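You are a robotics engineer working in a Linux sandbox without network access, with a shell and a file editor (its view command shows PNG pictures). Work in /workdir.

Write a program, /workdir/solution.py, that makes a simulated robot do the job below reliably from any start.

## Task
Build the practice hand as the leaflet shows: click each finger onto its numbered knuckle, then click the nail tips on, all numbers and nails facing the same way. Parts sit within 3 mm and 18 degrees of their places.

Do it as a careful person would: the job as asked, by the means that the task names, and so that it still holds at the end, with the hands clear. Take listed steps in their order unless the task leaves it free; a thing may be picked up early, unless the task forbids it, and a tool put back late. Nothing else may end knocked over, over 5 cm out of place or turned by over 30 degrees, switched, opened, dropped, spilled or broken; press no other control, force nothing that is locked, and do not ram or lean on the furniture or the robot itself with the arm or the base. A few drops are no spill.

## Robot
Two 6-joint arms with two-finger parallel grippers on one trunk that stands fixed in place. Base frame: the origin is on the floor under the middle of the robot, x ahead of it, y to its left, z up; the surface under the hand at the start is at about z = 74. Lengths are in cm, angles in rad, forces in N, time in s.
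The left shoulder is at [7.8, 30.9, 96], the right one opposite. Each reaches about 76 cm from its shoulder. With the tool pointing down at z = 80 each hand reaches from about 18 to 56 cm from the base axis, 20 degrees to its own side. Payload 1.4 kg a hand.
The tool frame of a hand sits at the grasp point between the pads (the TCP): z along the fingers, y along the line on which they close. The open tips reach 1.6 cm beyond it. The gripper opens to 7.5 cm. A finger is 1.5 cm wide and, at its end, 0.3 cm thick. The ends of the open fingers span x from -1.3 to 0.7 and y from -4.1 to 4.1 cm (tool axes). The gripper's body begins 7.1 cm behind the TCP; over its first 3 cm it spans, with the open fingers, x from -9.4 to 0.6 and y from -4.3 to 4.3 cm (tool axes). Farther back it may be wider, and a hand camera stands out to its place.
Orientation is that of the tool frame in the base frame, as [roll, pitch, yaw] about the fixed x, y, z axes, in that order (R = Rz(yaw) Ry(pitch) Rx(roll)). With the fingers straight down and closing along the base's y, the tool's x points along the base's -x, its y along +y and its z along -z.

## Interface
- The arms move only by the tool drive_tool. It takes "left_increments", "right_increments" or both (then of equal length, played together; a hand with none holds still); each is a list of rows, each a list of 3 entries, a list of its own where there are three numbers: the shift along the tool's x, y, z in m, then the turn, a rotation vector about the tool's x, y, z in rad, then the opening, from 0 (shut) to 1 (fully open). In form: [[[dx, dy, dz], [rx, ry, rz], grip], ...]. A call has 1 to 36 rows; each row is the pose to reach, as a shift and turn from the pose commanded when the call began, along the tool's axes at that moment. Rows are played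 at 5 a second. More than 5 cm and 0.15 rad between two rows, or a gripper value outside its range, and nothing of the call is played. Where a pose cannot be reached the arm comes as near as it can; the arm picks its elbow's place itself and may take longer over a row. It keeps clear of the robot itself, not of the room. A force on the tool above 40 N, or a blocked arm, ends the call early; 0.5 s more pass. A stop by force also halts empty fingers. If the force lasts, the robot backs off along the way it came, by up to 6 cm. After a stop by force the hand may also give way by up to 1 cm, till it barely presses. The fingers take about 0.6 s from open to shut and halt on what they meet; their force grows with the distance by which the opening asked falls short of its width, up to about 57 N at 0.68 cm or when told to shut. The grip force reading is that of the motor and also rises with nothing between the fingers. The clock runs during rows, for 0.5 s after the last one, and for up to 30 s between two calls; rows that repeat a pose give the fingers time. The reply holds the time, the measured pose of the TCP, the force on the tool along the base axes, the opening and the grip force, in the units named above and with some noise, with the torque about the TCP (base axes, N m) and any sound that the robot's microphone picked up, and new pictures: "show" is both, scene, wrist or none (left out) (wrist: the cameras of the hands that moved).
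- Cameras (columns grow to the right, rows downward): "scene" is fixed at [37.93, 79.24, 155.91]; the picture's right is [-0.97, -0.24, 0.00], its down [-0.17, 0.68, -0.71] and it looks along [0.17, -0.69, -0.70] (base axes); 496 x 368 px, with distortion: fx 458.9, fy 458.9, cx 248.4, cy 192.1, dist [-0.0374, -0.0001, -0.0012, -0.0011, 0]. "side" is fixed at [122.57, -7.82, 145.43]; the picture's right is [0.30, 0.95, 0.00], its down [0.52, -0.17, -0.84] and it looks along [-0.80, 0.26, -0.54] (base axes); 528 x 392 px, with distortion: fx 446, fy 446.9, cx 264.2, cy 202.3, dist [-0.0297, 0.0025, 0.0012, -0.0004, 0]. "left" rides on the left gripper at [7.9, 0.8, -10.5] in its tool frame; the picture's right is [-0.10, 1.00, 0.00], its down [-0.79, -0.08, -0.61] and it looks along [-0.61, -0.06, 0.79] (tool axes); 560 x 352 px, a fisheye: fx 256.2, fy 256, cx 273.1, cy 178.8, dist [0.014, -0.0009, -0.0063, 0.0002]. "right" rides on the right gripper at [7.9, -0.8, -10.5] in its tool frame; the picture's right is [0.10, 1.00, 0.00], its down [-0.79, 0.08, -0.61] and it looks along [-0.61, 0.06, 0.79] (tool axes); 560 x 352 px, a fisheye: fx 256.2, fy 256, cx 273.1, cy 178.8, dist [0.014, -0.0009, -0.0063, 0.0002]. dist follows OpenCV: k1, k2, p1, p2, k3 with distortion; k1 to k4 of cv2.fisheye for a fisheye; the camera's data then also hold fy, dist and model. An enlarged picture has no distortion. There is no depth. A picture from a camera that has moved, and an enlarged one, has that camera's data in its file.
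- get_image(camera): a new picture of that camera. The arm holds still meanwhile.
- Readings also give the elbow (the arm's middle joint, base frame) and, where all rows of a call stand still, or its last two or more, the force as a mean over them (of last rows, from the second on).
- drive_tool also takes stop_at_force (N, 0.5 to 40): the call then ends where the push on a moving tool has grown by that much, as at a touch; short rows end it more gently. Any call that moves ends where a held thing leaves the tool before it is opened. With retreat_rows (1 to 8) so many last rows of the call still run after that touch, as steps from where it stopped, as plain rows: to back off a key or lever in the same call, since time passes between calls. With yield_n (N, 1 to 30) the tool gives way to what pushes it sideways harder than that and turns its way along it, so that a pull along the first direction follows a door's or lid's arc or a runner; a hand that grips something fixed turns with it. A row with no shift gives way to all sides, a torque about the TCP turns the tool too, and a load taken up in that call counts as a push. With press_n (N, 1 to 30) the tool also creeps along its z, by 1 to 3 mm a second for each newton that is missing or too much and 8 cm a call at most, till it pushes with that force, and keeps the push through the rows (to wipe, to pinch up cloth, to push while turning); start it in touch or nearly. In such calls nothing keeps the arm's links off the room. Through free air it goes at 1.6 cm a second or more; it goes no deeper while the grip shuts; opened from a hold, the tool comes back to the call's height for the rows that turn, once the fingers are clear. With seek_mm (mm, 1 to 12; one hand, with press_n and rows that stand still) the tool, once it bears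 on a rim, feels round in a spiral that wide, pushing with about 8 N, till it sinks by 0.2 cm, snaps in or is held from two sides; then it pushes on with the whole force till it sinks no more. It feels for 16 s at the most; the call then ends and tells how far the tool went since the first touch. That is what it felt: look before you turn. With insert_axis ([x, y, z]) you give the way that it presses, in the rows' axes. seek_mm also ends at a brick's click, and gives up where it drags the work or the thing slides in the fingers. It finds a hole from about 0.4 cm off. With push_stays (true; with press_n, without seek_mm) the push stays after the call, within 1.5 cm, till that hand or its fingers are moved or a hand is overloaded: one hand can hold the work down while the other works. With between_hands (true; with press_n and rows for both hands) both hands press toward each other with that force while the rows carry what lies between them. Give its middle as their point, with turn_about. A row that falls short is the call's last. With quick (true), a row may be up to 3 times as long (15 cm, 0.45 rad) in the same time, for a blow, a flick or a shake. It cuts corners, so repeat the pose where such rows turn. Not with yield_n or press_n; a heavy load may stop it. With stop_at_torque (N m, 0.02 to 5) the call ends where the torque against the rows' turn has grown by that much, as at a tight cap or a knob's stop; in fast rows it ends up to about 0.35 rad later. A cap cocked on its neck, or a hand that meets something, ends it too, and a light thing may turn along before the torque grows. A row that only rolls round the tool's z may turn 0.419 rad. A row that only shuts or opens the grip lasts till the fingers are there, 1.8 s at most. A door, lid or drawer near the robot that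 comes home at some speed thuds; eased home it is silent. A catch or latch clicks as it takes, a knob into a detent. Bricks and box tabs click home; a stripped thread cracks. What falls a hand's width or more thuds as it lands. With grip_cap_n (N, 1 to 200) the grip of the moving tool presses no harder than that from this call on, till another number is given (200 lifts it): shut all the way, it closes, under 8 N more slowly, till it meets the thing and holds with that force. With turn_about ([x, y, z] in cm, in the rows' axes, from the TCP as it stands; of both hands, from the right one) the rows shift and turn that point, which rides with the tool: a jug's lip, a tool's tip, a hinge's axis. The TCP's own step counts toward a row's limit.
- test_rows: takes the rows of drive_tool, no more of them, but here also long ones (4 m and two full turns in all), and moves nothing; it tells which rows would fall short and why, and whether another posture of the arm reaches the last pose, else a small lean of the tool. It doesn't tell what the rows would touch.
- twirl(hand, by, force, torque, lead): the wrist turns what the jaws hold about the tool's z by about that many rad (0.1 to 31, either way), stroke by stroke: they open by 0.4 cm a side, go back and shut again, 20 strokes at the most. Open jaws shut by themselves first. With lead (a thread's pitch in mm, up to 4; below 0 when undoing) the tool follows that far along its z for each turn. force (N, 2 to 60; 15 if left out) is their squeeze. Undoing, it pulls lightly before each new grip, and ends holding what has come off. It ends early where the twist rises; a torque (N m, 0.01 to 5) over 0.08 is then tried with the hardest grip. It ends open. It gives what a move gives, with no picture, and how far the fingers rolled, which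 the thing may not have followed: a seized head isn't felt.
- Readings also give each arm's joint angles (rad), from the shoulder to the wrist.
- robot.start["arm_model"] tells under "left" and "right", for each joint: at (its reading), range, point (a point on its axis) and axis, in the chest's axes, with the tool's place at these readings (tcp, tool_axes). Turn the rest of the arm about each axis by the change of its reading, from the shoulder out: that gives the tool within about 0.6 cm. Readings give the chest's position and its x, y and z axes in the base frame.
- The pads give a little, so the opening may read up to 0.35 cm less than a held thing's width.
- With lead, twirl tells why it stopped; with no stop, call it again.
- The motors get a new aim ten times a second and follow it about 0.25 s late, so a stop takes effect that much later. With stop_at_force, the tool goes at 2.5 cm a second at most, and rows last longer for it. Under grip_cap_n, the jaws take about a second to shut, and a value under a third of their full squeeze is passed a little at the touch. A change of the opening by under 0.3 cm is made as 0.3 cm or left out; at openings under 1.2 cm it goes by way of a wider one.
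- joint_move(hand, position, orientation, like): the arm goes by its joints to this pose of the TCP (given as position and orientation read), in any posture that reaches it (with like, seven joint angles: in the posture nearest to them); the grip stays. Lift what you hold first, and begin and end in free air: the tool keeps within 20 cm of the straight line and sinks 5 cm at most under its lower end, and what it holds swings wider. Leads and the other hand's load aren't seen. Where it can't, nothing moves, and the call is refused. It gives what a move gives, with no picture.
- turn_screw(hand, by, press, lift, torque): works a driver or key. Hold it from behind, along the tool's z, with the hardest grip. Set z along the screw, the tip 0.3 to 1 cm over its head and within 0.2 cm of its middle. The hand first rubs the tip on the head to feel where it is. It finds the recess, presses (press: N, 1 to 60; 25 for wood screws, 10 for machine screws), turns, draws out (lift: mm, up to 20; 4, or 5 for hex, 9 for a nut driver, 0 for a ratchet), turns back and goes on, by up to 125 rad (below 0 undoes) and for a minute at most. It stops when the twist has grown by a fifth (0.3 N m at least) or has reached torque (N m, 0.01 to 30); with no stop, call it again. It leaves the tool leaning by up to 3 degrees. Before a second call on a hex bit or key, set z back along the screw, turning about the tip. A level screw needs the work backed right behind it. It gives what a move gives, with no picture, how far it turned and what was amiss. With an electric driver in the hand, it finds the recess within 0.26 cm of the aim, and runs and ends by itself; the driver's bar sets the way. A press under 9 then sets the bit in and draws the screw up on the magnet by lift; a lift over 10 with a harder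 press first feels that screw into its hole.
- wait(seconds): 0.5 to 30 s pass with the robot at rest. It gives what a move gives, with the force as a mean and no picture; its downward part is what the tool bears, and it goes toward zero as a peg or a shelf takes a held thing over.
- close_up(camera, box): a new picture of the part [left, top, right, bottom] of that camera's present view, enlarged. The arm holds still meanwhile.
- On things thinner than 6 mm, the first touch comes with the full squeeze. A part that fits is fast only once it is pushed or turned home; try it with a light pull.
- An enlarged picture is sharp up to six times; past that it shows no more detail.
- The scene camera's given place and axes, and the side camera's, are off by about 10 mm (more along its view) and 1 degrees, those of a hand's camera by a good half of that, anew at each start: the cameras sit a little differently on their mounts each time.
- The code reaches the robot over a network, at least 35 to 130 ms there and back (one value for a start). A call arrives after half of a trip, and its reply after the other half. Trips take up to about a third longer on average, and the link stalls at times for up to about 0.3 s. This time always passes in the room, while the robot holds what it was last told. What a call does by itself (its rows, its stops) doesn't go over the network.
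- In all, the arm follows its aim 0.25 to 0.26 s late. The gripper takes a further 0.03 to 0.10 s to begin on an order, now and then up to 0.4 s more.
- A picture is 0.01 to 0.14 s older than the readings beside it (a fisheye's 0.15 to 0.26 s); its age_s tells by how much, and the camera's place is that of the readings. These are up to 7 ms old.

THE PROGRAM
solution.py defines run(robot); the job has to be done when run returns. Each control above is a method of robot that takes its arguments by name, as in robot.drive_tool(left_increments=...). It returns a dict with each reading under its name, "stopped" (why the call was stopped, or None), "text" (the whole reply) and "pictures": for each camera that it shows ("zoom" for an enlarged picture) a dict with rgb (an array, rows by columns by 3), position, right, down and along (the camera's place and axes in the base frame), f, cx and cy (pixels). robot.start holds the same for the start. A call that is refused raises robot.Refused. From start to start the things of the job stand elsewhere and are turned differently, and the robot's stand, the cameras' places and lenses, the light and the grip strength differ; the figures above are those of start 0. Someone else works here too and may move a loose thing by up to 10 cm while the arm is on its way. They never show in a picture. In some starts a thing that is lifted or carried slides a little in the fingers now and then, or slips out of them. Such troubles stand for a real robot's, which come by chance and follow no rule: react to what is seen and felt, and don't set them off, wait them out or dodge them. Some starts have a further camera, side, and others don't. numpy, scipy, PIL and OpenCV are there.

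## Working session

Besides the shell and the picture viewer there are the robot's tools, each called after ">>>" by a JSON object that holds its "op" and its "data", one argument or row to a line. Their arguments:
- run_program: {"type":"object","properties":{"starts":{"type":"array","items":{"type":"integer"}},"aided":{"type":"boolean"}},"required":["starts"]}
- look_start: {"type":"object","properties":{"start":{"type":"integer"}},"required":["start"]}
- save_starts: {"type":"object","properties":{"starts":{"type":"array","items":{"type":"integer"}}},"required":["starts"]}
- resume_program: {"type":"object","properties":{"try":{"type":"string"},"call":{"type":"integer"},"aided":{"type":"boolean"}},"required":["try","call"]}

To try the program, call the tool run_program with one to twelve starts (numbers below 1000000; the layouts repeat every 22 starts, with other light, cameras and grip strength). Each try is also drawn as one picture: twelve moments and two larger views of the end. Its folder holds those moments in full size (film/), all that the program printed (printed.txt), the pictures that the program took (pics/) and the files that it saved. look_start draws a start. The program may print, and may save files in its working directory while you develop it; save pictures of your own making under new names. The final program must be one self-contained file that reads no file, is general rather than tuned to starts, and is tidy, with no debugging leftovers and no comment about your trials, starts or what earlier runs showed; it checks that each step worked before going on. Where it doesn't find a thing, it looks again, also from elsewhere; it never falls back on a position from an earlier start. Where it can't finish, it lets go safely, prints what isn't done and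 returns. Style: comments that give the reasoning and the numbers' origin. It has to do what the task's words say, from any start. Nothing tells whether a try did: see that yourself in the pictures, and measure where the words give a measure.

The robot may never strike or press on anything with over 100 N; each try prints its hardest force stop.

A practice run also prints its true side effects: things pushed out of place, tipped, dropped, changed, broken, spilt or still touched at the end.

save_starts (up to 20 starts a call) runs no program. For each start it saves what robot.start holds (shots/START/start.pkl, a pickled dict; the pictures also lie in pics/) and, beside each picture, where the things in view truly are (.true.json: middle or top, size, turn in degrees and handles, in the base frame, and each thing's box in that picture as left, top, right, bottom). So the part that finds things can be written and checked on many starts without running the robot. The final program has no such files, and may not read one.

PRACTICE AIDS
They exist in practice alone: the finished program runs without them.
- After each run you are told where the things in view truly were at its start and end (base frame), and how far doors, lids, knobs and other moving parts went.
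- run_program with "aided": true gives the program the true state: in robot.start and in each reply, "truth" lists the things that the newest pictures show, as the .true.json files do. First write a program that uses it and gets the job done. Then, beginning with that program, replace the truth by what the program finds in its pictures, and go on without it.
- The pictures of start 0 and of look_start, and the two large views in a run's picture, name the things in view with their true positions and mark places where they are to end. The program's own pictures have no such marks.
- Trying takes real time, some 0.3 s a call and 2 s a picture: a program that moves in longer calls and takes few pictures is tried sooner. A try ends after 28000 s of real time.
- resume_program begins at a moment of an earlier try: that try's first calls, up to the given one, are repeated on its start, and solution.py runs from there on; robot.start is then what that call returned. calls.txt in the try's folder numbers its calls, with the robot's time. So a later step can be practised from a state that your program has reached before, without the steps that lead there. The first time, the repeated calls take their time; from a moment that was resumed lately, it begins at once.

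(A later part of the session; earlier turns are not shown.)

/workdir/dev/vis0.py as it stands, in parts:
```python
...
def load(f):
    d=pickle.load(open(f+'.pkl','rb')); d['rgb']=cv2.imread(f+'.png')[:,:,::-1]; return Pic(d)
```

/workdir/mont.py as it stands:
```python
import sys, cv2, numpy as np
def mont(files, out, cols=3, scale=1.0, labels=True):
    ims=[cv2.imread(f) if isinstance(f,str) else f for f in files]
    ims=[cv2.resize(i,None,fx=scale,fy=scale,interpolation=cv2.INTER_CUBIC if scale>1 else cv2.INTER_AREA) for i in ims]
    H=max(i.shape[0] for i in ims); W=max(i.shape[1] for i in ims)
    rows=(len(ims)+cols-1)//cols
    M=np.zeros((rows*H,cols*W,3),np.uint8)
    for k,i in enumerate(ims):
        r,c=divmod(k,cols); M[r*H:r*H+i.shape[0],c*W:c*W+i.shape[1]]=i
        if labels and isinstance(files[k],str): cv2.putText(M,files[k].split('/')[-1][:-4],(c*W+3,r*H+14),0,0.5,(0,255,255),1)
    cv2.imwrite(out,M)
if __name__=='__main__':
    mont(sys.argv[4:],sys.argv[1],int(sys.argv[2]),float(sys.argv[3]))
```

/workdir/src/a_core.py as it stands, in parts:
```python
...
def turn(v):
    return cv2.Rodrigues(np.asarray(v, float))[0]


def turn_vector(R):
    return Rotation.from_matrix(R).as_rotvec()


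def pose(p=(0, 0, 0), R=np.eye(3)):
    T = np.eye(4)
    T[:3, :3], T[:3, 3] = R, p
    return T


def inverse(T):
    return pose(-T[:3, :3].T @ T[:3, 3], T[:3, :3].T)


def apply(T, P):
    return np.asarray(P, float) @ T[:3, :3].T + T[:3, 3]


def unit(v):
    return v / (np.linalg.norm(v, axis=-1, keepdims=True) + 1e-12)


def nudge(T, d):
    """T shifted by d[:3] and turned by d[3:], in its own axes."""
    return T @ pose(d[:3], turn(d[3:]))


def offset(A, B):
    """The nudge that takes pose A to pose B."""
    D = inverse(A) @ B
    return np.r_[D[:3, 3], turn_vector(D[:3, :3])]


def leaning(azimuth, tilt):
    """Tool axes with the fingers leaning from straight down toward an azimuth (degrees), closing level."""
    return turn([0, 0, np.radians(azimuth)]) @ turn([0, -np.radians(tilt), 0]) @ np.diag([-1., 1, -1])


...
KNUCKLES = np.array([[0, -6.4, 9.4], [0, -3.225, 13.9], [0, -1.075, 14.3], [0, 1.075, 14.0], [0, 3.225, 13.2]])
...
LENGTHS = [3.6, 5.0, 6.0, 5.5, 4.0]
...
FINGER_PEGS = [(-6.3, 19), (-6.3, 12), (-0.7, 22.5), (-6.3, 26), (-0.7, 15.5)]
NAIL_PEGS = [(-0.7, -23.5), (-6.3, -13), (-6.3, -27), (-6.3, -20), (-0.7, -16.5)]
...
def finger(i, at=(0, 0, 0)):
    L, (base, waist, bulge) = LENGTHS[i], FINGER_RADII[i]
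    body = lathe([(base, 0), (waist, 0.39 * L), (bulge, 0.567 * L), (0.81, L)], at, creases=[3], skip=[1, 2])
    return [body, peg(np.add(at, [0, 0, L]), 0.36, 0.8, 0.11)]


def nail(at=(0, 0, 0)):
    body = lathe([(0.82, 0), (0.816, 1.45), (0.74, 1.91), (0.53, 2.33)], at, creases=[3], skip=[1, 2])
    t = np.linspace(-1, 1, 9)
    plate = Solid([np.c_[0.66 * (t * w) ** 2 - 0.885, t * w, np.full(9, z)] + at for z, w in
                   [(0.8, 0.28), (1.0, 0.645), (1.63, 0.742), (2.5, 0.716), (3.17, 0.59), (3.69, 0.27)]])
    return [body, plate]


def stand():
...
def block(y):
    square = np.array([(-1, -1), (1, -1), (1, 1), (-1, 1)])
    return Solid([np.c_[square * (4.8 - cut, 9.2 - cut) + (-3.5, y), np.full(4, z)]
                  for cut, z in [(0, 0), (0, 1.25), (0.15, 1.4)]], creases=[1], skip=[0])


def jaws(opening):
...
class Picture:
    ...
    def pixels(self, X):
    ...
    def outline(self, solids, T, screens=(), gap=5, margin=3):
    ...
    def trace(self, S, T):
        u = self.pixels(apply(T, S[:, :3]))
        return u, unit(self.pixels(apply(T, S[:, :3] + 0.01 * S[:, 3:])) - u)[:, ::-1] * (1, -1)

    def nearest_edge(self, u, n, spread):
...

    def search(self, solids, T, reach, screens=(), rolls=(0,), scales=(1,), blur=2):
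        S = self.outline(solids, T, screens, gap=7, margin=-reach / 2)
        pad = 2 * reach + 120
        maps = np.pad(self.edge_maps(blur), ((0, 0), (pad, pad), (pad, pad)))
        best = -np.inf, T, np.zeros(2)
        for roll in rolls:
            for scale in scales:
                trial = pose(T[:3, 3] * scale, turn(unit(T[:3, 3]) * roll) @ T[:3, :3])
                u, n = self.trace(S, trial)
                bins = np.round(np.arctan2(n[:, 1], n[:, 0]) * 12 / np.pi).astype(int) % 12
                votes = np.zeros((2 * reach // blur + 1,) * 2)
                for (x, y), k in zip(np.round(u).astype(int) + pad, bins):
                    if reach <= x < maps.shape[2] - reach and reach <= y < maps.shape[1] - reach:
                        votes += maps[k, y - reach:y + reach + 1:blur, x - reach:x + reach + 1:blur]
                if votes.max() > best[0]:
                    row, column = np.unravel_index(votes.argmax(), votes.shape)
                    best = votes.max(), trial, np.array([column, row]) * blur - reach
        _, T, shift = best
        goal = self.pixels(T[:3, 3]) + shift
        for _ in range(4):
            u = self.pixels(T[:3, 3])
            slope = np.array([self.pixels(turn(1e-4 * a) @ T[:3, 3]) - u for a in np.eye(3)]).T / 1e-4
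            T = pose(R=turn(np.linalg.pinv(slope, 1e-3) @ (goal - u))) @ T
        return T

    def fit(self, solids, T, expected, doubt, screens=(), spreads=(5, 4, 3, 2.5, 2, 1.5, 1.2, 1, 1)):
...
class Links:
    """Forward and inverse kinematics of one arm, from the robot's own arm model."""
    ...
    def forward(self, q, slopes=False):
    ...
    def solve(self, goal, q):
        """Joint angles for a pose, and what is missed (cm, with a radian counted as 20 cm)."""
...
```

```bash
cd /workdir && cat > dev/lay.py <<'E'
exec(open('/workdir/src/a_core.py').read())
import pickle,json,glob
np.set_printoptions(precision=2, suppress=True, linewidth=220)
def layout(k):
    for f in glob.glob(f'/workdir/shots/{k}/pics/*.true.json'):
        for t in json.load(open(f))['things']:
            if t['name']=='practice hand stand':
                R=turn([0,0,np.radians(t['yaw']+90)]); return pose(np.r_[t['centre'][:2],t['foot_top_z'][0]]+R@[0,.75,0],R)
def start(k): return pickle.load(open(f'/workdir/shots/{k}/start.pkl','rb'))
def grasp(az,tilt,ahead,h): return pose([-ahead*np.cos(np.radians(az)),-ahead*np.sin(np.radians(az)),h],leaning(az,tilt))
E
cat > dev/reach2.py <<'E'
exec(open('/workdir/dev/lay.py').read())
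LY=[layout(k) for k in range(22)]
print(np.array([T[:3,3] for T in LY]).T)
s=start(0); K={h:Links(s['arm_model'][h],s['chest position']) for h in('left','right')}
def margin(h,T):
    k=K[h]; q,e=k.solve(T,k.home)
    if e>.05: return -1
    return min((q-k.limits[:,0]).min(),(k.limits[:,1]-q).min(),q[2]-.3)
cases=[('f',0,3.3,'left',[15,0,-15]),('f',1,4.2,'left',[0,-30,-45]),('f',4,3.5,'left',[-30,-45,-60]),('f',2,5.4,'left',[-45,-52,-60]),('f',3,5,'left',[-45,-52,-60,-68]),
 ('n',0,1.8,'left',[15,0,-10]),('n',0,1.8,'right',[15,30,45,60]),('n',1,2.1,'left',[45,30,-45,-52,-60,-68]),('n',1,1.8,'right',[45,60,75]),('n',4,1.8,'left',[-45,-52,-60,-68]),('n',2,1.8,'left',[-45,-52,-60,-68]),('n',3,1.8,'left',[-52,-60,-68])]
order=np.argsort([T[1,3] for T in LY]); print('y order',[round(LY[k][1,3]) for k in order])
for st,i,h,side,azs in cases:
    print(st,i,side)
    src=np.r_[(FINGER_PEGS if st=='f' else NAIL_PEGS)[i],1.4]; dst=KNUCKLES[i]+[0,0,LENGTHS[i]*(st=='n')]
    for az in azs:
        row=''
        for tilt in(28,35,42,49,56):
            G=grasp(az,tilt,.9,h); c=''
            for k in order:
                a=min(margin(side,LY[k]@pose(src+[0,0,dz])@G) for dz in(0,)); b=min(margin(side,LY[k]@pose(dst+[0,0,dz])@G) for dz in(2,))
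                c+='#' if min(a,b)>.1 else '+' if min(a,b)>0.02 else 'X' if max(a,b)<=.02 else 'p' if a<=.02 else 's'
            row+=f' {tilt}:'+c
        print('%4d'%az,row)
E
time python3 dev/reach2.py
```

```text
[[51.89 52.7  51.13 51.99 51.33 56.14 51.43 51.67 51.97 51.97 51.36 52.01 47.29 51.69 47.03 46.41 51.79 51.3  51.9  47.03 51.2  47.19]
 [ 6.85 17.35 11.35 14.95 17.65 28.05  7.75 22.75  3.45  9.55 19.55 17.15  8.95 17.95 11.85 11.95 19.95  4.25 12.75 14.05 17.45 12.15]
 [74.8  74.8  74.8  74.8  74.8  74.8  74.8  74.8  74.8  74.8  74.8  74.8  74.8  74.8  74.8  74.8  74.8  74.8  74.8  74.8  74.8  74.8 ]]
y order [3, 4, 7, 8, 9, 10, 11, 12, 12, 12, 13, 14, 15, 17, 17, 17, 18, 18, 20, 20, 23, 28]
f 0 left
  15  28:s##################### 35:###################### 42:###################### 49:###################### 56:######################
   0  28:###################### 35:###################### 42:###################### 49:###################### 56:######################
 -15  28:###################### 35:###################### 42:###################### 49:###################### 56:######################
f 1 left
   0  28:###################### 35:###################### 42:###################### 49:###################### 56:######################
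 -30  28:###################### 35:###################### 42:###################### 49:###################### 56:######################
 -45  28:###################### 35:###################### 42:###################### 49:###################### 56:######################
f 4 left
 -30  28:###################### 35:###################### 42:###################### 49:###################### 56:######################
 -45  28:###################### 35:###################### 42:###################### 49:###################### 56:######################
 -60  28:###################### 35:###################### 42:###################### 49:###################### 56:######################
f 2 left
 -45  28:###################### 35:###################### 42:###################### 49:###################### 56:######################
 -52  28:#####################p 35:#####################p 42:#####################p 49:#####################+ 56:#####################p
 -60  28:#####################p 35:#####################p 42:#####################p 49:#####################p 56:#####################p
f 3 left
 -45  28:###################### 35:###################### 42:###################### 49:###################### 56:######################
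 -52  28:###################### 35:###################### 42:###################### 49:###################### 56:#####################+
 -60  28:###################### 35:#####################p 42:#####################p 49:#####################p 56:#####################p
 -68  28:#####################X 35:#####################p 42:#####################p 49:####################+p 56:###########+#+#+++++pp
n 0 left
  15  28:XXppppppppp#p#p####### 35:Xpppppp##+p#p######### 42:ppppppp###p########### 49:pppppp################ 56:pppp+p################
   0  28:Xpppppp###p#p######### 35:pppppp################ 42:pppp#p################ 49:ppp################### 56:pp####################
 -10  28:ppppppp###p########### 35:pppp#p################ 42:ppp################### 49:pp#################### 56:p#####################
n 0 right
  15  28:##########s#ssssssssss 35:#############sssssssss 42:###################sss 49:#####################s 56:#####################s
  30  28:##########s#ssssssssss 35:#############ss#ssssss 42:####################ss 49:#####################s 56:#####################s
  45  28:##########s#ssssssssss 35:#############+s##sssss 42:####################ss 49:#####################s 56:#####################s
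  60  28:##########s#ssssssssss 35:#############sssssssss 42:####################ss 49:#####################s 56:#####################s
n 1 left
  45  28:XXXssss+++s#s++##+#### 35:XXXssss##+s#+######### 42:XXXssX+###+########### 49:XXXssX################ 56:XXXXXX################
  30  28:XXss#s################ 35:Xss################### 42:Xs#################### 49:X##################### 56:p#####################
 -45  28:###################### 35:###################### 42:###################### 49:###################### 56:######################
 -52  28:+##################### 35:###################### 42:###################### 49:###################### 56:######################
 -60  28:s####################+ 35:###################### 42:###################### 49:###################### 56:######################
 -68  28:ss###################s 35:#####################+ 42:###################### 49:###################### 56:######################
n 1 right
  45  28:##ss#ssssssssssssssssX 35:#####+s###s#ssssssssss 42:############+sssssssss 49:###################sss 56:#####################s
  60  28:ssss#ssssssssssssssssX 35:#####ss###s#ssssssssss 42:############ssssssssss 49:##################ssss 56:#####################s
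  75  28:sssssssssssssssssssssX 35:##ss#ss###ssssssssssss 42:#####+####s#ssssssssss 49:#############sssssssss 56:####################ss
n 4 left
 -45  28:p##################### 35:###################### 42:###################### 49:###################### 56:######################
 -52  28:p+#################### 35:###################### 42:###################### 49:###################### 56:######################
 -60  28:pp###################+ 35:###################### 42:###################### 49:###################### 56:######################
 -68  28:pp###################s 35:#####################s 42:#####################+ 49:###################### 56:######################
n 2 left
 -45  28:pppp#p################ 35:pp#################### 42:p##################### 49:###################### 56:######################
 -52  28:pppp#p################ 35:pp#################### 42:p##################### 49:###################### 56:######################
 -60  28:pppp#p###############s 35:pp#################### 42:p##################### 49:###################### 56:######################
 -68  28:Xppp#p###############s 35:ppp##################s 42:p####################+ 49:###################### 56:######################
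n 3 left
 -52  28:p##################### 35:###################### 42:###################### 49:###################### 56:######################
 -60  28:p####################s 35:###################### 42:###################### 49:###################### 56:######################
 -68  28:p####################s 35:#####################s 42:#####################s 49:###################### 56:######################
real	0m16.187s
user	0m16.339s
sys	0m0.040s
```

```bash
cd /workdir/src && python3 - <<'E'
s=open('a_core.py').read()
s=s.replace("def search(self, solids, T, reach, screens=(), rolls=(0,), scales=(1,), blur=2):\n        S =","def search(self, solids, T, about, reach, screens=(), rolls=(0,), scales=(1,), blur=2):\n        pivot = apply(T, about)\n        S =")
s=s.replace("trial = pose(T[:3, 3] * scale, turn(unit(T[:3, 3]) * roll) @ T[:3, :3])","trial = pose(pivot * (scale - 1), turn(unit(pivot) * roll)) @ T")
s=s.replace("""        goal = self.pixels(T[:3, 3]) + shift
        for _ in range(4):
            u = self.pixels(T[:3, 3])
            slope = np.array([self.pixels(turn(1e-4 * a) @ T[:3, 3]) - u for a in np.eye(3)]).T / 1e-4
""","""        goal = self.pixels(pivot) + shift
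        for _ in range(4):
            X = apply(T, about)
            u = self.pixels(X)
            slope = np.array([self.pixels(turn(1e-4 * a) @ X) - u for a in np.eye(3)]).T / 1e-4
""")
open('a_core.py','w').write(s)
E
cat > b_arm.py <<'E'


class Trouble(Exception):
    pass


class Belief:
    """Kalman estimate of the kit's place (x, y, z, yaw) and of each arm's joint reading errors."""

    def __init__(self):
        self.x = np.zeros(16)
        self.P = np.diag(np.r_[3, 3, 0.5, 0.1, np.tile([.02, .015, .02, .03, .04, .04], 2)] ** 2)

    def kit(self, x=None):
        x = self.x if x is None else x
        return pose(x[:3], turn([0, 0, x[3]]))

    def expect(self, view):
        T = view(self.x)
        H = np.array([offset(T, view(self.x + d)) for d in 1e-5 * np.eye(len(self.x))]).T / 1e-5
        return T, H, H @ self.P @ H.T

    def learn(self, view, seen, doubt):
        T, H, S = self.expect(view)
        gain = self.P @ H.T @ np.linalg.inv(S)
        self.P = self.P - gain @ (S - doubt) @ gain.T
        for _ in range(3):
            self.x = self.x + gain @ offset(view(self.x), seen)


class Arm:
    def __init__(self, robot, side, belief):
        self.robot, self.side, self.belief = robot, side, belief
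        self.links = Links(robot.start['arm_model'][side], robot.start['chest position'])
        self.slots = np.arange(6) + (4 if side == 'left' else 10)
        self.q, self.grip = self.links.home, 1.
        self.play, self.band = np.zeros(6), np.array([7, 18, 10, 16, 10, 10]) / 1000
        self.note(robot.start)
        self.mount = inverse(self.read) @ Picture(robot.start['pictures'][side]).place

    def note(self, reply):
        self.read = pose(reply[self.side + '_position'],
                         Rotation.from_euler('xyz', reply[self.side + '_orientation']).as_matrix())
        self.q = self.links.solve(self.read, self.q)[0]
        self.opening = reply[self.side + '_gripper_width']
        self.reply = reply
        return reply

    def tool(self, x=None):
        return self.links.forward(self.q + (self.belief.x if x is None else x)[self.slots])

    def play_rows(self, rows, **options):
        before = self.q
        reply = self.note(self.robot.drive_tool(
            **{self.side + '_increments': [[list(d[:3] / 100), list(d[3:]), float(self.grip)] for d in rows]}, **options))
        drift = 0.001 + 0.004 * min(1, 3 * abs(self.q - before).max())
        self.belief.P[self.slots, self.slots] += drift ** 2
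        return reply

    def move(self, *goals, stride=2.5, rest=1, lead=1., **options):
        error = self.belief.x[self.slots]
        T, q, play, aims = self.tool(), self.q, self.play, []
        for goal in goals:
            d = offset(T, goal)
            count = int(max(np.linalg.norm(d[:3]) / stride, np.linalg.norm(d[3:]) / 0.08)) + 1
            for k in range(1, count + 1):
                change = self.links.solve(nudge(T, d * k / count), q + error)[0] - error - q
                play = play + (np.sign(change) * self.band * lead - play) * np.minimum(1, abs(change) / 0.004)
                q = q + change
                aims.append(q + play)
            T = goal
        aims += aims[-1:] * rest
        aim, start, first = self.q + self.play, self.q, self.q + self.play
        for k in range(0, len(aims), 36):
            origin = self.links.forward(aim)
            reply = self.play_rows([offset(origin, self.links.forward(a)) for a in aims[k:k + 36]], **options)
            aim = aims[k:k + 36][-1]
            if reply['stopped']:
                break
        self.logged = (start, q, aim - first, self.q, self.play)
        self.play = np.clip(aim - self.q, -self.band, self.band) * (not reply['stopped'])
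        return reply

    def settle(self, goal, point=(0, 0, 0), level=0.1, height=0.15, tries=8):
        """Nudges the arm until a point of the tool is where the goal has it."""
        for k in range(tries + 1):
            miss = apply(goal, point) - apply(self.tool(), point)
            lean = np.linalg.norm(offset(goal, self.tool())[3:])
            if np.hypot(*miss[:2]) < level and abs(miss[2]) < height and lean < 0.03:
                return True
            if k < tries:
                self.move(goal, lead=0.8)
        return False

    def open_to(self, width, rows=3, **options):
        self.grip = min(1., width / 7.5)
        return self.play_rows([np.zeros(6)] * rows, **options)

    def picture(self, centre=None, half=0):
        """The wrist camera's view; with a centre (camera axes) an enlarged part of it."""
        if centre is None:
            return Picture(self.note(self.robot.get_image(camera=self.side))['pictures'][self.side])
        whole = Picture(self.robot.start['pictures'][self.side])
        u = np.clip(whole.pixels(centre), half, whole.size - half)
        box = [float(v) for v in (*(u - half), *(u + half))]
        return Picture(self.note(self.robot.close_up(camera=self.side, box=box))['pictures']['zoom'])

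    def calibrate(self):
        picture, told, shape = Picture(self.robot.start['pictures'][self.side]), inverse(self.mount), jaws(7.5)
        tips = np.array([0, 0, 1.])
        found = picture.search(shape, told, tips, 24, scales=np.arange(0.88, 1.13, 0.03), blur=1)
        found = pose(apply(found, tips) - told[:3, :3] @ tips, told[:3, :3])
        found, _, score = picture.fit(shape, found, found, np.diag([1, 1, 1, 1e-4, 1e-4, 1e-4]), spreads=(3, 2, 2, 1.5, 1.5, 1, 1, 1))
        self.mount = inverse(found)
        return score
E
cat > x_dbg.py <<'E'


# ---- dev hooks
import pickle, time as _time
np.set_printoptions(precision=2, suppress=True, linewidth=200)
_N = [0]; _LOG = []
def overlay(pic, items, name, k=1):
    im = pic.rgb[:, :, ::-1].copy()
    for solids, T, screens in items:
        S = pic.outline(solids, T, screens, gap=6)
        if not len(S): continue
        u, n = pic.trace(S, T); r, w = pic.nearest_edge(u, n, 1.2)
        for p, ww in zip(u, w): cv2.circle(im, tuple(np.round(p * 16).astype(int)), 12, (0, 255, 0) if ww > .3 else (0, 0, 255), -1, cv2.LINE_AA, 4)
    _N[0] += 1; f = 'v%03d_%s' % (_N[0], name)
    cv2.imwrite(f + '.png', im)
    d = dict(pic.shot); d['items'] = [T for _, T, _ in items]; pickle.dump(d, open(f + '.pkl', 'wb'))
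_move = Arm.move
def _m(self, *a, **k):
    r = _move(self, *a, **k); _LOG.append((self.side,) + self.logged + (r['stopped'],)); pickle.dump(_LOG, open('moves.pkl', 'wb'))
    if r['stopped']: print('   STOPPED', r['stopped'])
    return r
Arm.move = _m
def brief(r): return ' | '.join(l for l in r['text'].split('\n') if l and not l.startswith(('right_', 'chest', 'left_elbow', 'left_joint', 'left_ori', 'truth')))[:700]
def truth(r): return {t['name']: t for t in r.get('truth') or []}
E
cat > e3.py <<'E'

def grasp(az, tilt, ahead, h):
    return pose([-ahead * np.cos(np.radians(az)), -ahead * np.sin(np.radians(az)), h], leaning(az, tilt))

class Job:
    def __init__(s, robot):
        s.robot = robot; s.B = Belief(); s.L = Arm(robot, 'left', s.B); print('calib', s.L.calibrate())
        t = truth(robot.start)['practice hand stand']; yaw = np.radians(t['yaw'] + 90)
        s.B.x[:4] = *(np.r_[t['centre'][:2], 74.8] + turn([0, 0, yaw]) @ [0, .75, 0]), yaw
        s.B.P[:4, :4] = np.diag([.1, .1, .05, .01]) ** 2
        s.at = {('f', i): np.r_[FINGER_PEGS[i], 1.4] for i in range(5)}; s.at.update({('n', i): np.r_[NAIL_PEGS[i], 1.4] for i in range(5)})
        s.fixed = stand() + [block(19), block(-20)]; s.held = None
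    def shape(s, p, at=(0, 0, 0)): return finger(p[1], at) if p[0] == 'f' else nail(at)
    def solids(s): return s.fixed + [x for p, at in s.at.items() for x in s.shape(p, at)]
    def screens(s, a):
        out = [(jaws(a.opening), inverse(a.mount), .15)]
        if s.held: out.append((s.shape(s.held[0]), inverse(a.mount) @ s.held[1], .1))
        return out
    def look(s, a, about, name, half=0, reach=0):
        view = lambda x: inverse(a.tool(x) @ a.mount) @ s.B.kit(x)
        pic = a.picture(apply(view(s.B.x), about), half) if half else a.picture()
        T0, H, S = s.B.expect(view); K = s.solids(); sc = s.screens(a)
        T = pic.search(K, T0, about, reach, sc, rolls=np.radians([-6, -4, -2, 0, 2, 4, 6] if reach > 30 else [0]), scales=(.94, 1, 1.06) if reach > 30 else (.97, 1, 1.03)) if reach else T0
        T, C, q = pic.fit(K, T, T0, S, sc)
        p0 = apply(inverse(s.B.kit()), a.tool()[:3, 3]); s.B.learn(view, T, C); p1 = apply(inverse(s.B.kit()), a.tool()[:3, 3])
        print(' look', name, 'q %.2f' % q, 'tcp', p1, 'corr', p1 - p0, 'dq', (s.B.x[a.slots] * 1000).round())
        items = [(K, T, sc)]
        if s.held and half:
            sh = s.shape(s.held[0]); Tp0 = inverse(a.mount) @ s.held[1]; scr = [sc[0], (K, T, .05)]
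            Tp = pic.search(sh, Tp0, [0, 0, 1], 20, scr)
            Tp, Cp, qp = pic.fit(sh, Tp, Tp0, np.diag([.2, .2, .3, .04, .04, .01]) ** 2, scr)
            d = offset(Tp0, Tp); s.held = (s.held[0], a.mount @ Tp); items.append((sh, Tp, scr))
            rel = inverse(T) @ Tp
            print('   part q %.2f' % qp, 'moved', d[:3], np.degrees(d[3:]), 'sd', np.sqrt(np.diag(Cp))[:3], 'base in kit', rel[:3, 3], 'rot', np.degrees(turn_vector(rel[:3, :3])))
        overlay(pic, items, name)
    def W(s, at, G): return s.B.kit() @ pose(at) @ G
    def pick(s, a, p, G, first=False):
        at = s.at[p]; a.grip = 4.2 / 7.5; top = LENGTHS[p[1]] + .8 if p[0] == 'f' else 3.7
        up = max(2.5, top + 3.2 - G[2, 3]) + 1.5 * first
        a.move(s.W(at + [0, 0, up + 6], G), s.W(at + [0, 0, up], G), rest=2)
        s.look(a, at + [0, 0, 2], 'hover', reach=40 if first else 20)
        a.settle(s.W(at + [0, 0, up], G), level=.3, height=.6)
        a.move(s.W(at, G), stride=1.2); a.settle(s.W(at, G), level=.2, height=.2)
        s.look(a, at + [0, 0, 2], 'near', reach=12)
        print('  settled', a.settle(s.W(at, G), level=.08, height=.12))
        r = a.open_to(0, rows=6); print(brief(r))
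        s.look(a, at + [0, 0, 2], 'shut')
        s.held = (p, inverse(a.tool()) @ s.B.kit() @ pose(at)); del s.at[p]
        print('  grasp err', offset(inverse(G), s.held[1]))
        r = a.move(pose([0, 0, 2.]) @ a.tool(), stride=.5); print(brief(r))
    def hover(s, a, dst, up):
        goal = lambda z: s.W(dst + [0, 0, z], inverse(s.held[1]))
        T = a.tool(); T[2, 3] = max(goal(up + 4)[2, 3], 100)
        a.move(T, pose([0, 0, T[2, 3] - goal(0)[2, 3]]) @ goal(0), goal(up + 1.5), rest=2)
        s.look(a, dst, 'stand', reach=24)
        a.settle(goal(up), s.held[1][:3, 3], level=.2, height=.2)
        s.look(a, dst + [0, 0, 2], 'zoom', half=80, reach=16)
        return goal
    def where(s, a): return (inverse(s.B.kit()) @ a.tool() @ s.held[1])[:3, 3]

def run(robot):
    j = Job(robot); a = j.L
    for i, G, off in [(0, grasp(0, 45, .7, 3.0), [0, 0, 0]), (1, grasp(-30, 45, .6, 4.), [.2, 0, 0]), (4, grasp(-45, 45, .8, 3.4), [0, .3, 0])]:
        print('PART', i)
        j.pick(a, ('f', i), G, first=i == 0)
        dst = KNUCKLES[i]; goal = j.hover(a, dst + off, 1.7)
        print('  settled', a.settle(goal(1.5), j.held[1][:3, 3], level=.06, height=.15), j.where(a) - dst)
        j.look(a, dst + [0, 0, 2], 'zoom', half=80)
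        down = list(a.read[:3, :3].T @ a.read[:3, :3] @ a.tool()[:3, :3].T @ [0, 0, -1.])
        r = a.play_rows([np.zeros(6)] * 5, press_n=25, seek_mm=4, insert_axis=down); a.play *= 0
        print(brief(r)); print('  now', j.where(a) - dst)
        j.look(a, dst + [0, 0, 2], 'pressed', half=80, reach=16)
        r = a.open_to(2.8); print(brief(r))
        j.at[('f', i)] = dst; j.held = None
        a.move(pose([0, 0, 5.]) @ a.tool(), stride=1., rest=2)
        j.look(a, dst, 'after', reach=20)
        T = a.tool(); T[2, 3] = 101; a.move(T)
E
cd /workdir && cat src/a_core.py src/b_arm.py src/x_dbg.py src/e3.py > solution.py
```

```text
(no output)
```

>>> {"op": "run_program", "data": {
  "starts": [3],
  "aided": true
}}

```text
start 3: the program crashed; ended at 4 s after 2 calls; force stops 0; side effects: none; picture: runs/007_start3/film.png
truly, at the start (base frame, cm): practice hand stand middle [52.0, 14.2, 82.5], turned -89.0 degrees; practice thumb middle [45.4, 33.8, 78.4], turned -89.0 degrees; red nail tip middle [51.6, -8.6, 78.0], turned -89.0 degrees; practice index finger middle [45.5, 26.8, 79.1], turned -89.0 degrees; blue nail tip middle [45.9, 1.8, 78.0], turned -89.0 degrees; practice middle finger middle [50.9, 37.4, 79.6], turned -89.0 degrees; yellow nail tip middle [46.1, -12.2, 78.0], turned -89.0 degrees; practice ring finger middle [45.2, 40.8, 79.3], turned -89.0 degrees; green nail tip middle [46.0, -5.2, 78.0], turned -89.0 degrees; practice little finger middle [51.0, 30.4, 78.6], turned -89.0 degrees; purple nail tip middle [51.5, -1.6, 78.0], turned -89.0 degrees; nail peg block middle [48.8, -5.1, 75.8], turned -89.0 degrees; scrap tray middle [48.5, -27.5, 75.2], turned -90.0 degrees; finger peg block middle [48.2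, 33.9, 76.0], turned -89.0 degrees
truly, at the end (base frame, cm): practice hand stand middle [52.0, 14.2, 82.5], turned -89.0 degrees; practice thumb middle [45.4, 33.8, 78.4], turned -89.0 degrees; red nail tip middle [51.6, -8.6, 78.0], turned -89.0 degrees; practice index finger middle [45.5, 26.8, 79.1], turned -89.0 degrees; blue nail tip middle [45.9, 1.8, 78.0], turned -89.0 degrees; practice middle finger middle [50.9, 37.4, 79.6], turned -89.0 degrees; yellow nail tip middle [46.1, -12.2, 78.0], turned -89.0 degrees; practice ring finger middle [45.2, 40.8, 79.3], turned -89.0 degrees; green nail tip middle [46.0, -5.2, 78.0], turned -89.0 degrees; practice little finger middle [51.0, 30.4, 78.6], turned -89.0 degrees; purple nail tip middle [51.5, -1.6, 78.0], turned -89.0 degrees; finger peg block middle [48.2, 33.9, 76.0], turned -89.0 degrees; practice hand board middle [57.0, 15.0, 74.4], turned -89.0 degrees; nail peg block middle [48.8, -5.1, 75.8], turned -89.0 degrees; scrap tray middle [48.5, -27.5, 75.2], turned -90.0 degrees; practice hand leaflet middle [85.0, 36.0, 87.3], turned -90.0 degrees
calib 0.7488083911786849
PART 0
Traceback (most recent call last):
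  File "solution.py", line 515, in run
    j.pick(a, ('f', i), G, first=i == 0)
    ~~~~~~^^^^^^^^^^^^^^^^^^^^^^^^^^^^^^
  File "solution.py", line 491, in pick
    s.look(a, at + [0, 0, 2], 'hover', reach=40 if first else 20)
    ~~~~~~^^^^^^^^^^^^^^^^^^^^^^^^^^^^^^^^^^^^^^^^^^^^^^^^^^^^^^^
  File "solution.py", line 471, in look
    pic = a.picture(apply(view(s.B.x), about), half) if half else a.picture()
                                                                  ~~~~~~~~~^^
  File "solution.py", line 413, in picture
    return Picture(self.note(self.robot.get_image(camera=self.side))['pictures'][self.side])
                   ~~~~~~~~~^^^^^^^^^^^^^^^^^^^^^^^^^^^^^^^^^^^^^^^^
  File "solution.py", line 353, in note
    self.read = pose(reply[self.side + '_position'],
                     ~~~~~^^^^^^^^^^^^^^^^^^^^^^^^^
KeyError: 'left_position'
```

```bash
cd /workdir && python3 - <<'E'
s=open('src/b_arm.py').read()
s=s.replace("self.mount = inverse(self.read) @ Picture","self.told = self.mount = inverse(self.read) @ Picture")
a=s.index("        if centre is None:"); b=s.index("    def calibrate")
s=s[:a]+'''        if centre is None:
            picture = Picture(self.robot.get_image(camera=self.side)['pictures'][self.side])
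        else:
            whole = Picture(self.robot.start['pictures'][self.side])
            u = np.clip(whole.pixels(centre), half, whole.size - half)
            box = [float(v) for v in (*(u - half), *(u + half))]
            picture = Picture(self.robot.close_up(camera=self.side, box=box)['pictures']['zoom'])
        self.q = self.links.solve(picture.place @ inverse(self.told), self.q)[0]
        return picture

'''+s[b:]
open('src/b_arm.py','w').write(s)
E
cat src/a_core.py src/b_arm.py src/x_dbg.py src/e3.py > solution.py
```

```text
(no output)
```

>>> {"op": "run_program", "data": {
  "starts": [3],
  "aided": true
}}

```text
start 3: the program ran to its end; ended at 156 s after 103 calls; force stops 0; side effects: none; picture: runs/008_start3/film.png
truly, at the start (base frame, cm): practice hand stand middle [52.0, 14.2, 82.5], turned -89.0 degrees; practice thumb middle [45.4, 33.8, 78.4], turned -89.0 degrees; red nail tip middle [51.6, -8.6, 78.0], turned -89.0 degrees; practice index finger middle [45.5, 26.8, 79.1], turned -89.0 degrees; blue nail tip middle [45.9, 1.8, 78.0], turned -89.0 degrees; practice middle finger middle [50.9, 37.4, 79.6], turned -89.0 degrees; yellow nail tip middle [46.1, -12.2, 78.0], turned -89.0 degrees; practice ring finger middle [45.2, 40.8, 79.3], turned -89.0 degrees; green nail tip middle [46.0, -5.2, 78.0], turned -89.0 degrees; practice little finger middle [51.0, 30.4, 78.6], turned -89.0 degrees; purple nail tip middle [51.5, -1.6, 78.0], turned -89.0 degrees; nail peg block middle [48.8, -5.1, 75.8], turned -89.0 degrees; scrap tray middle [48.5, -27.5, 75.2], turned -90.0 degrees; finger peg block middle [48.2, 33.9, 76.0], turned -89.0 degrees
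truly, at the end (base frame, cm): practice hand stand middle [52.0, 14.2, 82.5], turned -89.0 degrees; practice thumb middle [55.9, 6.4, 75.8], turned -112.0 degrees; red nail tip middle [51.6, -8.6, 78.0], turned -89.0 degrees; practice index finger middle [63.2, 8.7, 75.7], turned 16.0 degrees; blue nail tip middle [45.9, 1.8, 78.0], turned -89.0 degrees; practice middle finger middle [50.9, 37.4, 79.6], turned -89.0 degrees; yellow nail tip middle [46.1, -12.2, 78.0], turned -89.0 degrees; practice ring finger middle [45.2, 40.8, 79.3], turned -89.0 degrees; green nail tip middle [46.0, -5.2, 78.0], turned -89.0 degrees; practice little finger middle [59.1, 20.8, 75.6], turned -40.0 degrees; purple nail tip middle [51.5, -1.6, 78.0], turned -89.0 degrees; practice hand board middle [57.0, 15.0, 74.4], turned -89.0 degrees; finger peg block middle [48.2, 33.9, 76.0], turned -89.0 degrees; nail peg block middle [48.8, -5.1, 75.8], turned -89.0 degrees; scrap tray middle [48.5, -27.5, 75.2], turned -90.0 degrees; practice hand leaflet middle [85.0, 36.0, 87.3], turned -90.0 degrees
4
 look hover q 0.71 tcp [-1.56 16.13  9.67] corr [ 0.15 -0.32  0.19] dq [-20.  -3.   0.  13. -63. -40.]
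 look near q 0.62 tcp [-1.28 16.29  4.81] corr [-0.01  0.2   0.02] dq [-25.  -4.   2.  10. -64. -40.]
  settled True
time: 125.9 | left_position: [50.67, 30.77, 79.28] | left_force: [2.5, 1.7, 1.2] | left_mean force: [2.94, 1.07, -0.18] | left_ft_torque: [-0.02, 0.04, -0.02] | left_gripper_width: 1.59 | left_grasp_force: 59.4 | left joints allow a turn about the tool's z of: [1.222, -2.967]
 look shut q 0.69 tcp [-1.22 15.99  4.77] corr [-0.09  0.01 -0.05] dq [-25.  -5.   4.  12. -62. -38.]
  grasp err [-0.05  0.08  0.03  0.    0.   -0.  ]
time: 127.6 | left_position: [50.44, 30.81, 81.3] | left_force: [1.2, 0.8, -3.1] | left_ft_torque: [0.02, -0.06, 0.01] | left_gripper_width: 1.59 | left_grasp_force: 58.6 | left joints allow a turn about the tool's z of: [1.222, -2.967]
 look stand q 0.65 tcp [-0.28  4.33 19.75] corr [0.03 0.23 0.01] dq [-29.  -5.   3.  17. -61. -48.]
 look zoom q 0.48 tcp [-0.53  4.23 18.08] corr [-0.04  0.06 -0.02] dq [-30.  -8.   7.  15. -62. -50.]
   part q 0.71 moved [-0.01  0.01  0.02] [ 0.32  0.19 -0.02] sd [0.02 0.02 0.01] base in kit [-0.02  3.77 14.73] rot [ 0.69  0.28 -0.04]
  settled True [-0.02  0.3   1.49]
 look zoom q 0.53 tcp [-0.53  3.91 17.94] corr [-0.02 -0.06 -0.07] dq [-29.  -7.   9.  12. -63. -51.]
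   part q 0.64 moved [-0.    0.01  0.01] [ 0.13  0.1  -0.01] sd [0.02 0.02 0.01] base in kit [-0.01  3.44 14.6 ] rot [0.38 0.15 0.02]
time: 150.3 | left_position: [54.76, 17.72, 88.68] | left_force: [-2.7, 0.2, 4.4] | left_mean force: [-1.95, 1.3, 6.05] | left_ft_torque: [-0.06, 0.06, -0.01] | left_gripper_width: 1.57 | left_grasp_force: 58.6 | left joints allow a turn about the tool's z of: [1.571, -2.443] | the left tool went since the first touch: [2.4, -0.35, -3.66]
  now [ 3.56 -0.4  -2.49]
 look pressed q 0.48 tcp [ 2.73  3.34 14.09] corr [ 0.1  -0.02  0.16] dq [-29.  -8.   5.  13. -63. -49.]
   part q 0.61 moved [-0.11  0.11  0.04] [ 2.    2.11 -0.01] sd [0.06 0.06 0.  ] base in kit [ 3.56  2.88 10.88] rot [ 0.61 -5.23  0.24]
time: 151.9 | left_position: [55.14, 18.09, 88.79] | left_force: [-0.4, 1.3, 5.0] | left_mean force: [-0.78, 1.3, 5.15] | left_ft_torque: [-0.03, 0.13, -0.03] | left_gripper_width: 2.75 | left_grasp_force: 0.0 | left joints allow a turn about the tool's z of: [1.571, -2.443] | heard: thud
 look after q 0.62 tcp [ 1.3   3.95 15.3 ] corr [-0.05  0.08 -0.16] dq [-30.  -6.   7.  13. -61. -47.]
```

```bash
cd /workdir && cat runs/008_start3/printed.txt | cut -c1-420; python3 mont.py pics/a.png 4 0.8 runs/008_start3/v00[1-8]*.png
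```

```text
calib 0.7488083911786849
PART 0
 look hover q 0.76 tcp [-7.11 18.89 10.29] corr [-0.12  0.09  0.05] dq [-22.  -6.   0.  14. -57. -31.]
 look near q 0.73 tcp [-7.21 18.92  4.24] corr [-0.03 -0.13 -0.04] dq [-19.  -4.   1.  11. -58. -32.]
  settled True
time: 14.6 | left_position: [44.77, 33.92, 79.23] | left_force: [0.9, -0.2, -0.3] | left_mean force: [0.43, -0.62, -0.09] | left_ft_torque: [0.02, -0.01, 0.05] | left_gripper_width: 1.86 | left_grasp_force: 59.5 | left joints allow a turn about the tool's z of: [2.094, -2.094]
 look shut q 0.73 tcp [-7.06 18.96  4.42] corr [ 0.05 -0.06  0.04] dq [-18.  -4.   1.  10. -59. -33.]
  grasp err [ 0.05  0.04 -0.02 -0.    0.    0.  ]
time: 16.3 | left_position: [44.74, 33.89, 81.24] | left_force: [-2.6, 0.0, -2.1] | left_ft_torque: [-0.01, -0.07, 0.0] | left_gripper_width: 1.86 | left_grasp_force: 59.2 | left joints allow a turn about the tool's z of: [2.094, -2.094]
 look stand q 0.77 tcp [-0.47 -6.   15.27] corr [ 0.28  0.49 -0.18] dq [-27.   1.  -2.  13. -58. -55.]
 look zoom q 0.71 tcp [-0.92 -6.51 14.01] corr [-0.1  -0.07 -0.07] dq [-24.   1.   2.   9. -55. -51.]
   part q 0.73 moved [ 0.08 -0.02 -0.  ] [-0.02 -0.61 -0.03] sd [0.02 0.01 0.01] base in kit [-0.09 -6.49 10.99] rot [ 0.02 -0.45 -0.16]
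  settled True [0.05 0.03 1.5 ]
 look zoom q 0.72 tcp [-0.89 -6.49 13.89] corr [-0.03 -0.04 -0.04] dq [-23.   1.   3.   8. -54. -49.]
   part q 0.79 moved [-0.  0.  0.] [0.02 0.19 0.  ] sd [0.02 0.01 0.  ] base in kit [-0.09 -6.46 10.86] rot [0.24 0.15 0.06]
time: 56.0 | left_position: [52.16, 6.89, 87.37] | left_force: [-1.0, 2.7, 8.9] | left_mean force: [-0.53, -0.13, 7.35] | left_ft_torque: [0.01, -0.01, -0.06] | left_gripper_width: 1.86 | left_grasp_force: 58.8 | left joints allow a turn about the tool's z of: [2.618, -1.571] | the left tool went since the first touch: [0.0, 0.0, -0.05]
  now [ 1.51 -1.33 -0.12]
 look pressed q 0.38 tcp [ 0.19 -7.22 12.26] corr [0.18 0.31 0.23] dq [-27.  -3.   2.   8. -48. -60.]
   part q 0.78 moved [-0.15 -0.    0.01] [ 0.04  4.33 -0.01] sd [0.03 0.01 0.  ] base in kit [ 1.46 -7.41  9.45] rot [-5.21 -7.58  2.84]
time: 58.0 | left_position: [51.44, 7.27, 86.06] | left_force: [2.1, -1.4, 6.4] | left_mean force: [0.08, 0.63, 6.65] | left_ft_torque: [0.28, -0.05, 0.01] | left_gripper_width: 2.86 | left_grasp_force: 0.0 | left joints allow a turn about the tool's z of: [2.618, -1.571]
 look after q 0.66 tcp [-2.82 -5.99 11.79] corr [-0.08 -0.06 -0.16] dq [-27.  -1.   6.   4. -54. -58.]
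PART 1
 look hover q 0.80 tcp [-7.   12.06 10.62] corr [-0.   -0.39  0.21] dq [-22.  -5.   1.  12. -61. -41.]
 look near q 0.74 tcp [-6.86 12.4   5.31] corr [-0.04  0.13 -0.03] dq [-26.  -5.   4.   9. -63. -41.]
  settled True
time: 76.3 | left_position: [45.17, 26.96, 80.12] | left_force: [-0.9, 1.7, 2.0] | left_mean force: [-0.81, 0.64, 1.36] | left_ft_torque: [0.01, -0.01, -0.04] | left_gripper_width: 1.7 | left_grasp_force: 58.5 | left joints allow a turn about the tool's z of: [1.745, -2.443]
 look shut q 0.70 tcp [-6.79 12.32  5.52] corr [-0.02  0.05  0.07] dq [-27.  -8.   6.   9. -61. -40.]
  grasp err [-0.03 -0.03 -0.12 -0.    0.   -0.  ]
time: 77.9 | left_position: [45.31, 26.96, 82.42] | left_force: [0.0, 0.6, -2.8] | left_ft_torque: [-0.02, -0.04, -0.04] | left_gripper_width: 1.7 | left_grasp_force: 60.7 | left joints allow a turn about the tool's z of: [1.745, -2.443]
 look stand q 0.70 tcp [-0.34 -2.81 21.18] corr [-0.02  0.04 -0.18] dq [-25.  -5.   6.  12. -56. -48.]
 look zoom q 0.53 tcp [-0.28 -3.03 19.66] corr [-0.06 -0.19 -0.1 ] dq [-22.  -2.   4.  13. -60. -51.]
   part q 0.87 moved [0.06 0.04 0.06] [-1.23 -1.73 -0.02] sd [0.05 0.03 0.03] base in kit [ 0.27 -3.3  15.61] rot [-1.21 -1.72 -0.38]
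  settled False [ 0.33 -0.    1.6 ]
 look zoom q 0.54 tcp [-0.06 -2.85 19.51] corr [ 0.09  0.2  -0.03] dq [-26.  -2.   5.  12. -60. -53.]
   part q 0.88 moved [ 0.02 -0.02  0.  ] [-0.61 -1.29 -0.01] sd [0.05 0.03 0.03] base in kit [ 0.42 -3.05 15.44] rot [-0.53 -1.56  0.17]
time: 105.8 | left_position: [53.48, 10.8, 89.5] | left_force: [0.7, -1.8, 3.2] | left_mean force: [1.33, -0.21, 3.24] | left_ft_torque: [0.02, 0.14, 0.01] | left_gripper_width: 1.67 | left_grasp_force: 60.4 | left joints allow a turn about the tool's z of: [1.92, -2.094]
  now [ 2.18 -0.67 -3.43]
 look pressed q 0.46 tcp [ 1.4  -3.56 14.59] corr [ 0.06 -0.03  0.15] dq [-27.  -3.   3.  11. -64. -56.]
   part q 0.69 moved [-0.09  0.1  -0.05] [ 3.2   4.71 -0.01] sd [0.1  0.07 0.  ] base in kit [ 2.15 -3.84 10.53] rot [ 0.33 -1.82  0.05]
time: 107.5 | left_position: [53.47, 10.75, 89.48] | left_force: [1.0, -0.8, 3.8] | left_mean force: [0.89, -0.2, 3.52] | left_ft_torque: [0.11, 0.09, -0.04] | left_gripper_width: 2.78 | left_grasp_force: 0.3 | left joints allow a turn about the tool's z of: [1.92, -2.094]
 look after q 0.61 tcp [ 0.28 -3.13 17.07] corr [-0.07  0.03 -0.12] dq [-25.  -3.   6.  12. -57. -50.]
PART 4
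 look hover q 0.71 tcp [-1.56 16.13  9.67] corr [ 0.15 -0.32  0.19] dq [-20.  -3.   0.  13. -63. -40.]
 look near q 0.62 tcp [-1.28 16.29  4.81] corr [-0.01  0.2   0.02] dq [-25.  -4.   2.  10. -64. -40.]
  settled True
time: 125.9 | left_position: [50.67, 30.77, 79.28] | left_force: [2.5, 1.7, 1.2] | left_mean force: [2.94, 1.07, -0.18] | left_ft_torque: [-0.02, 0.04, -0.02] | left_gripper_width: 1.59 | left_grasp_force: 59.4 | left joints allow a turn about the tool's z of: [1.222, -2.967]
 look shut q 0.69 tcp [-1.22 15.99  4.77] corr [-0.09  0.01 -0.05] dq [-25.  -5.   4.  12. -62. -38.]
  grasp err [-0.05  0.08  0.03  0.    0.   -0.  ]
time: 127.6 | left_position: [50.44, 30.81, 81.3] | left_force: [1.2, 0.8, -3.1] | left_ft_torque: [0.02, -0.06, 0.01] | left_gripper_width: 1.59 | left_grasp_force: 58.6 | left joints allow a turn about the tool's z of: [1.222, -2.967]
 look stand q 0.65 tcp [-0.28  4.33 19.75] corr [0.03 0.23 0.01] dq [-29.  -5.   3.  17. -61. -48.]
 look zoom q 0.48 tcp [-0.53  4.23 18.08] corr [-0.04  0.06 -0.02] dq [-30.  -8.   7.  15. -62. -50.]
   part q 0.71 moved [-0.01  0.01  0.02] [ 0.32  0.19 -0.02] sd [0.02 0.02 0.01] base in kit [-0.02  3.77 14.73] rot [ 0.69  0.28 -0.04]
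  settled True [-0.02  0.3   1.49]
 look zoom q 0.53 tcp [-0.53  3.91 17.94] corr [-0.02 -0.06 -0.07] dq [-29.  -7.   9.  12. -63. -51.]
   part q 0.64 moved [-0.    0.01  0.01] [ 0.13  0.1  -0.01] sd [0.02 0.02 0.01] base in kit [-0.01  3.44 14.6 ] rot [0.38 0.15 0.02]
time: 150.3 | left_position: [54.76, 17.72, 88.68] | left_force: [-2.7, 0.2, 4.4] | left_mean force: [-1.95, 1.3, 6.05] | left_ft_torque: [-0.06, 0.06, -0.01] | left_gripper_width: 1.57 | left_grasp_force: 58.6 | left joints allow a turn about the tool's z of: [1.571, -2.443] | the left tool went since the first touch: [2.4, -0.35, -3.66]
  now [ 3.56 -0.4  -2.49]
 look pressed q 0.48 tcp [ 2.73  3.34 14.09] corr [ 0.1  -0.02  0.16] dq [-29.  -8.   5.  13. -63. -49.]
   part q 0.61 moved [-0.11  0.11  0.04] [ 2.    2.11 -0.01] sd [0.06 0.06 0.  ] base in kit [ 3.56  2.88 10.88] rot [ 0.61 -5.23  0.24]
time: 151.9 | left_position: [55.14, 18.09, 88.79] | left_force: [-0.4, 1.3, 5.0] | left_mean force: [-0.78, 1.3, 5.15] | left_ft_torque: [-0.03, 0.13, -0.03] | left_gripper_width: 2.75 | left_grasp_force: 0.0 | left joints allow a turn about the tool's z of: [1.571, -2.443] | heard: thud
 look after q 0.62 tcp [ 1.3   3.95 15.3 ] corr [-0.05  0.08 -0.16] dq [-30.  -6.   7.  13. -61. -47.]
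```

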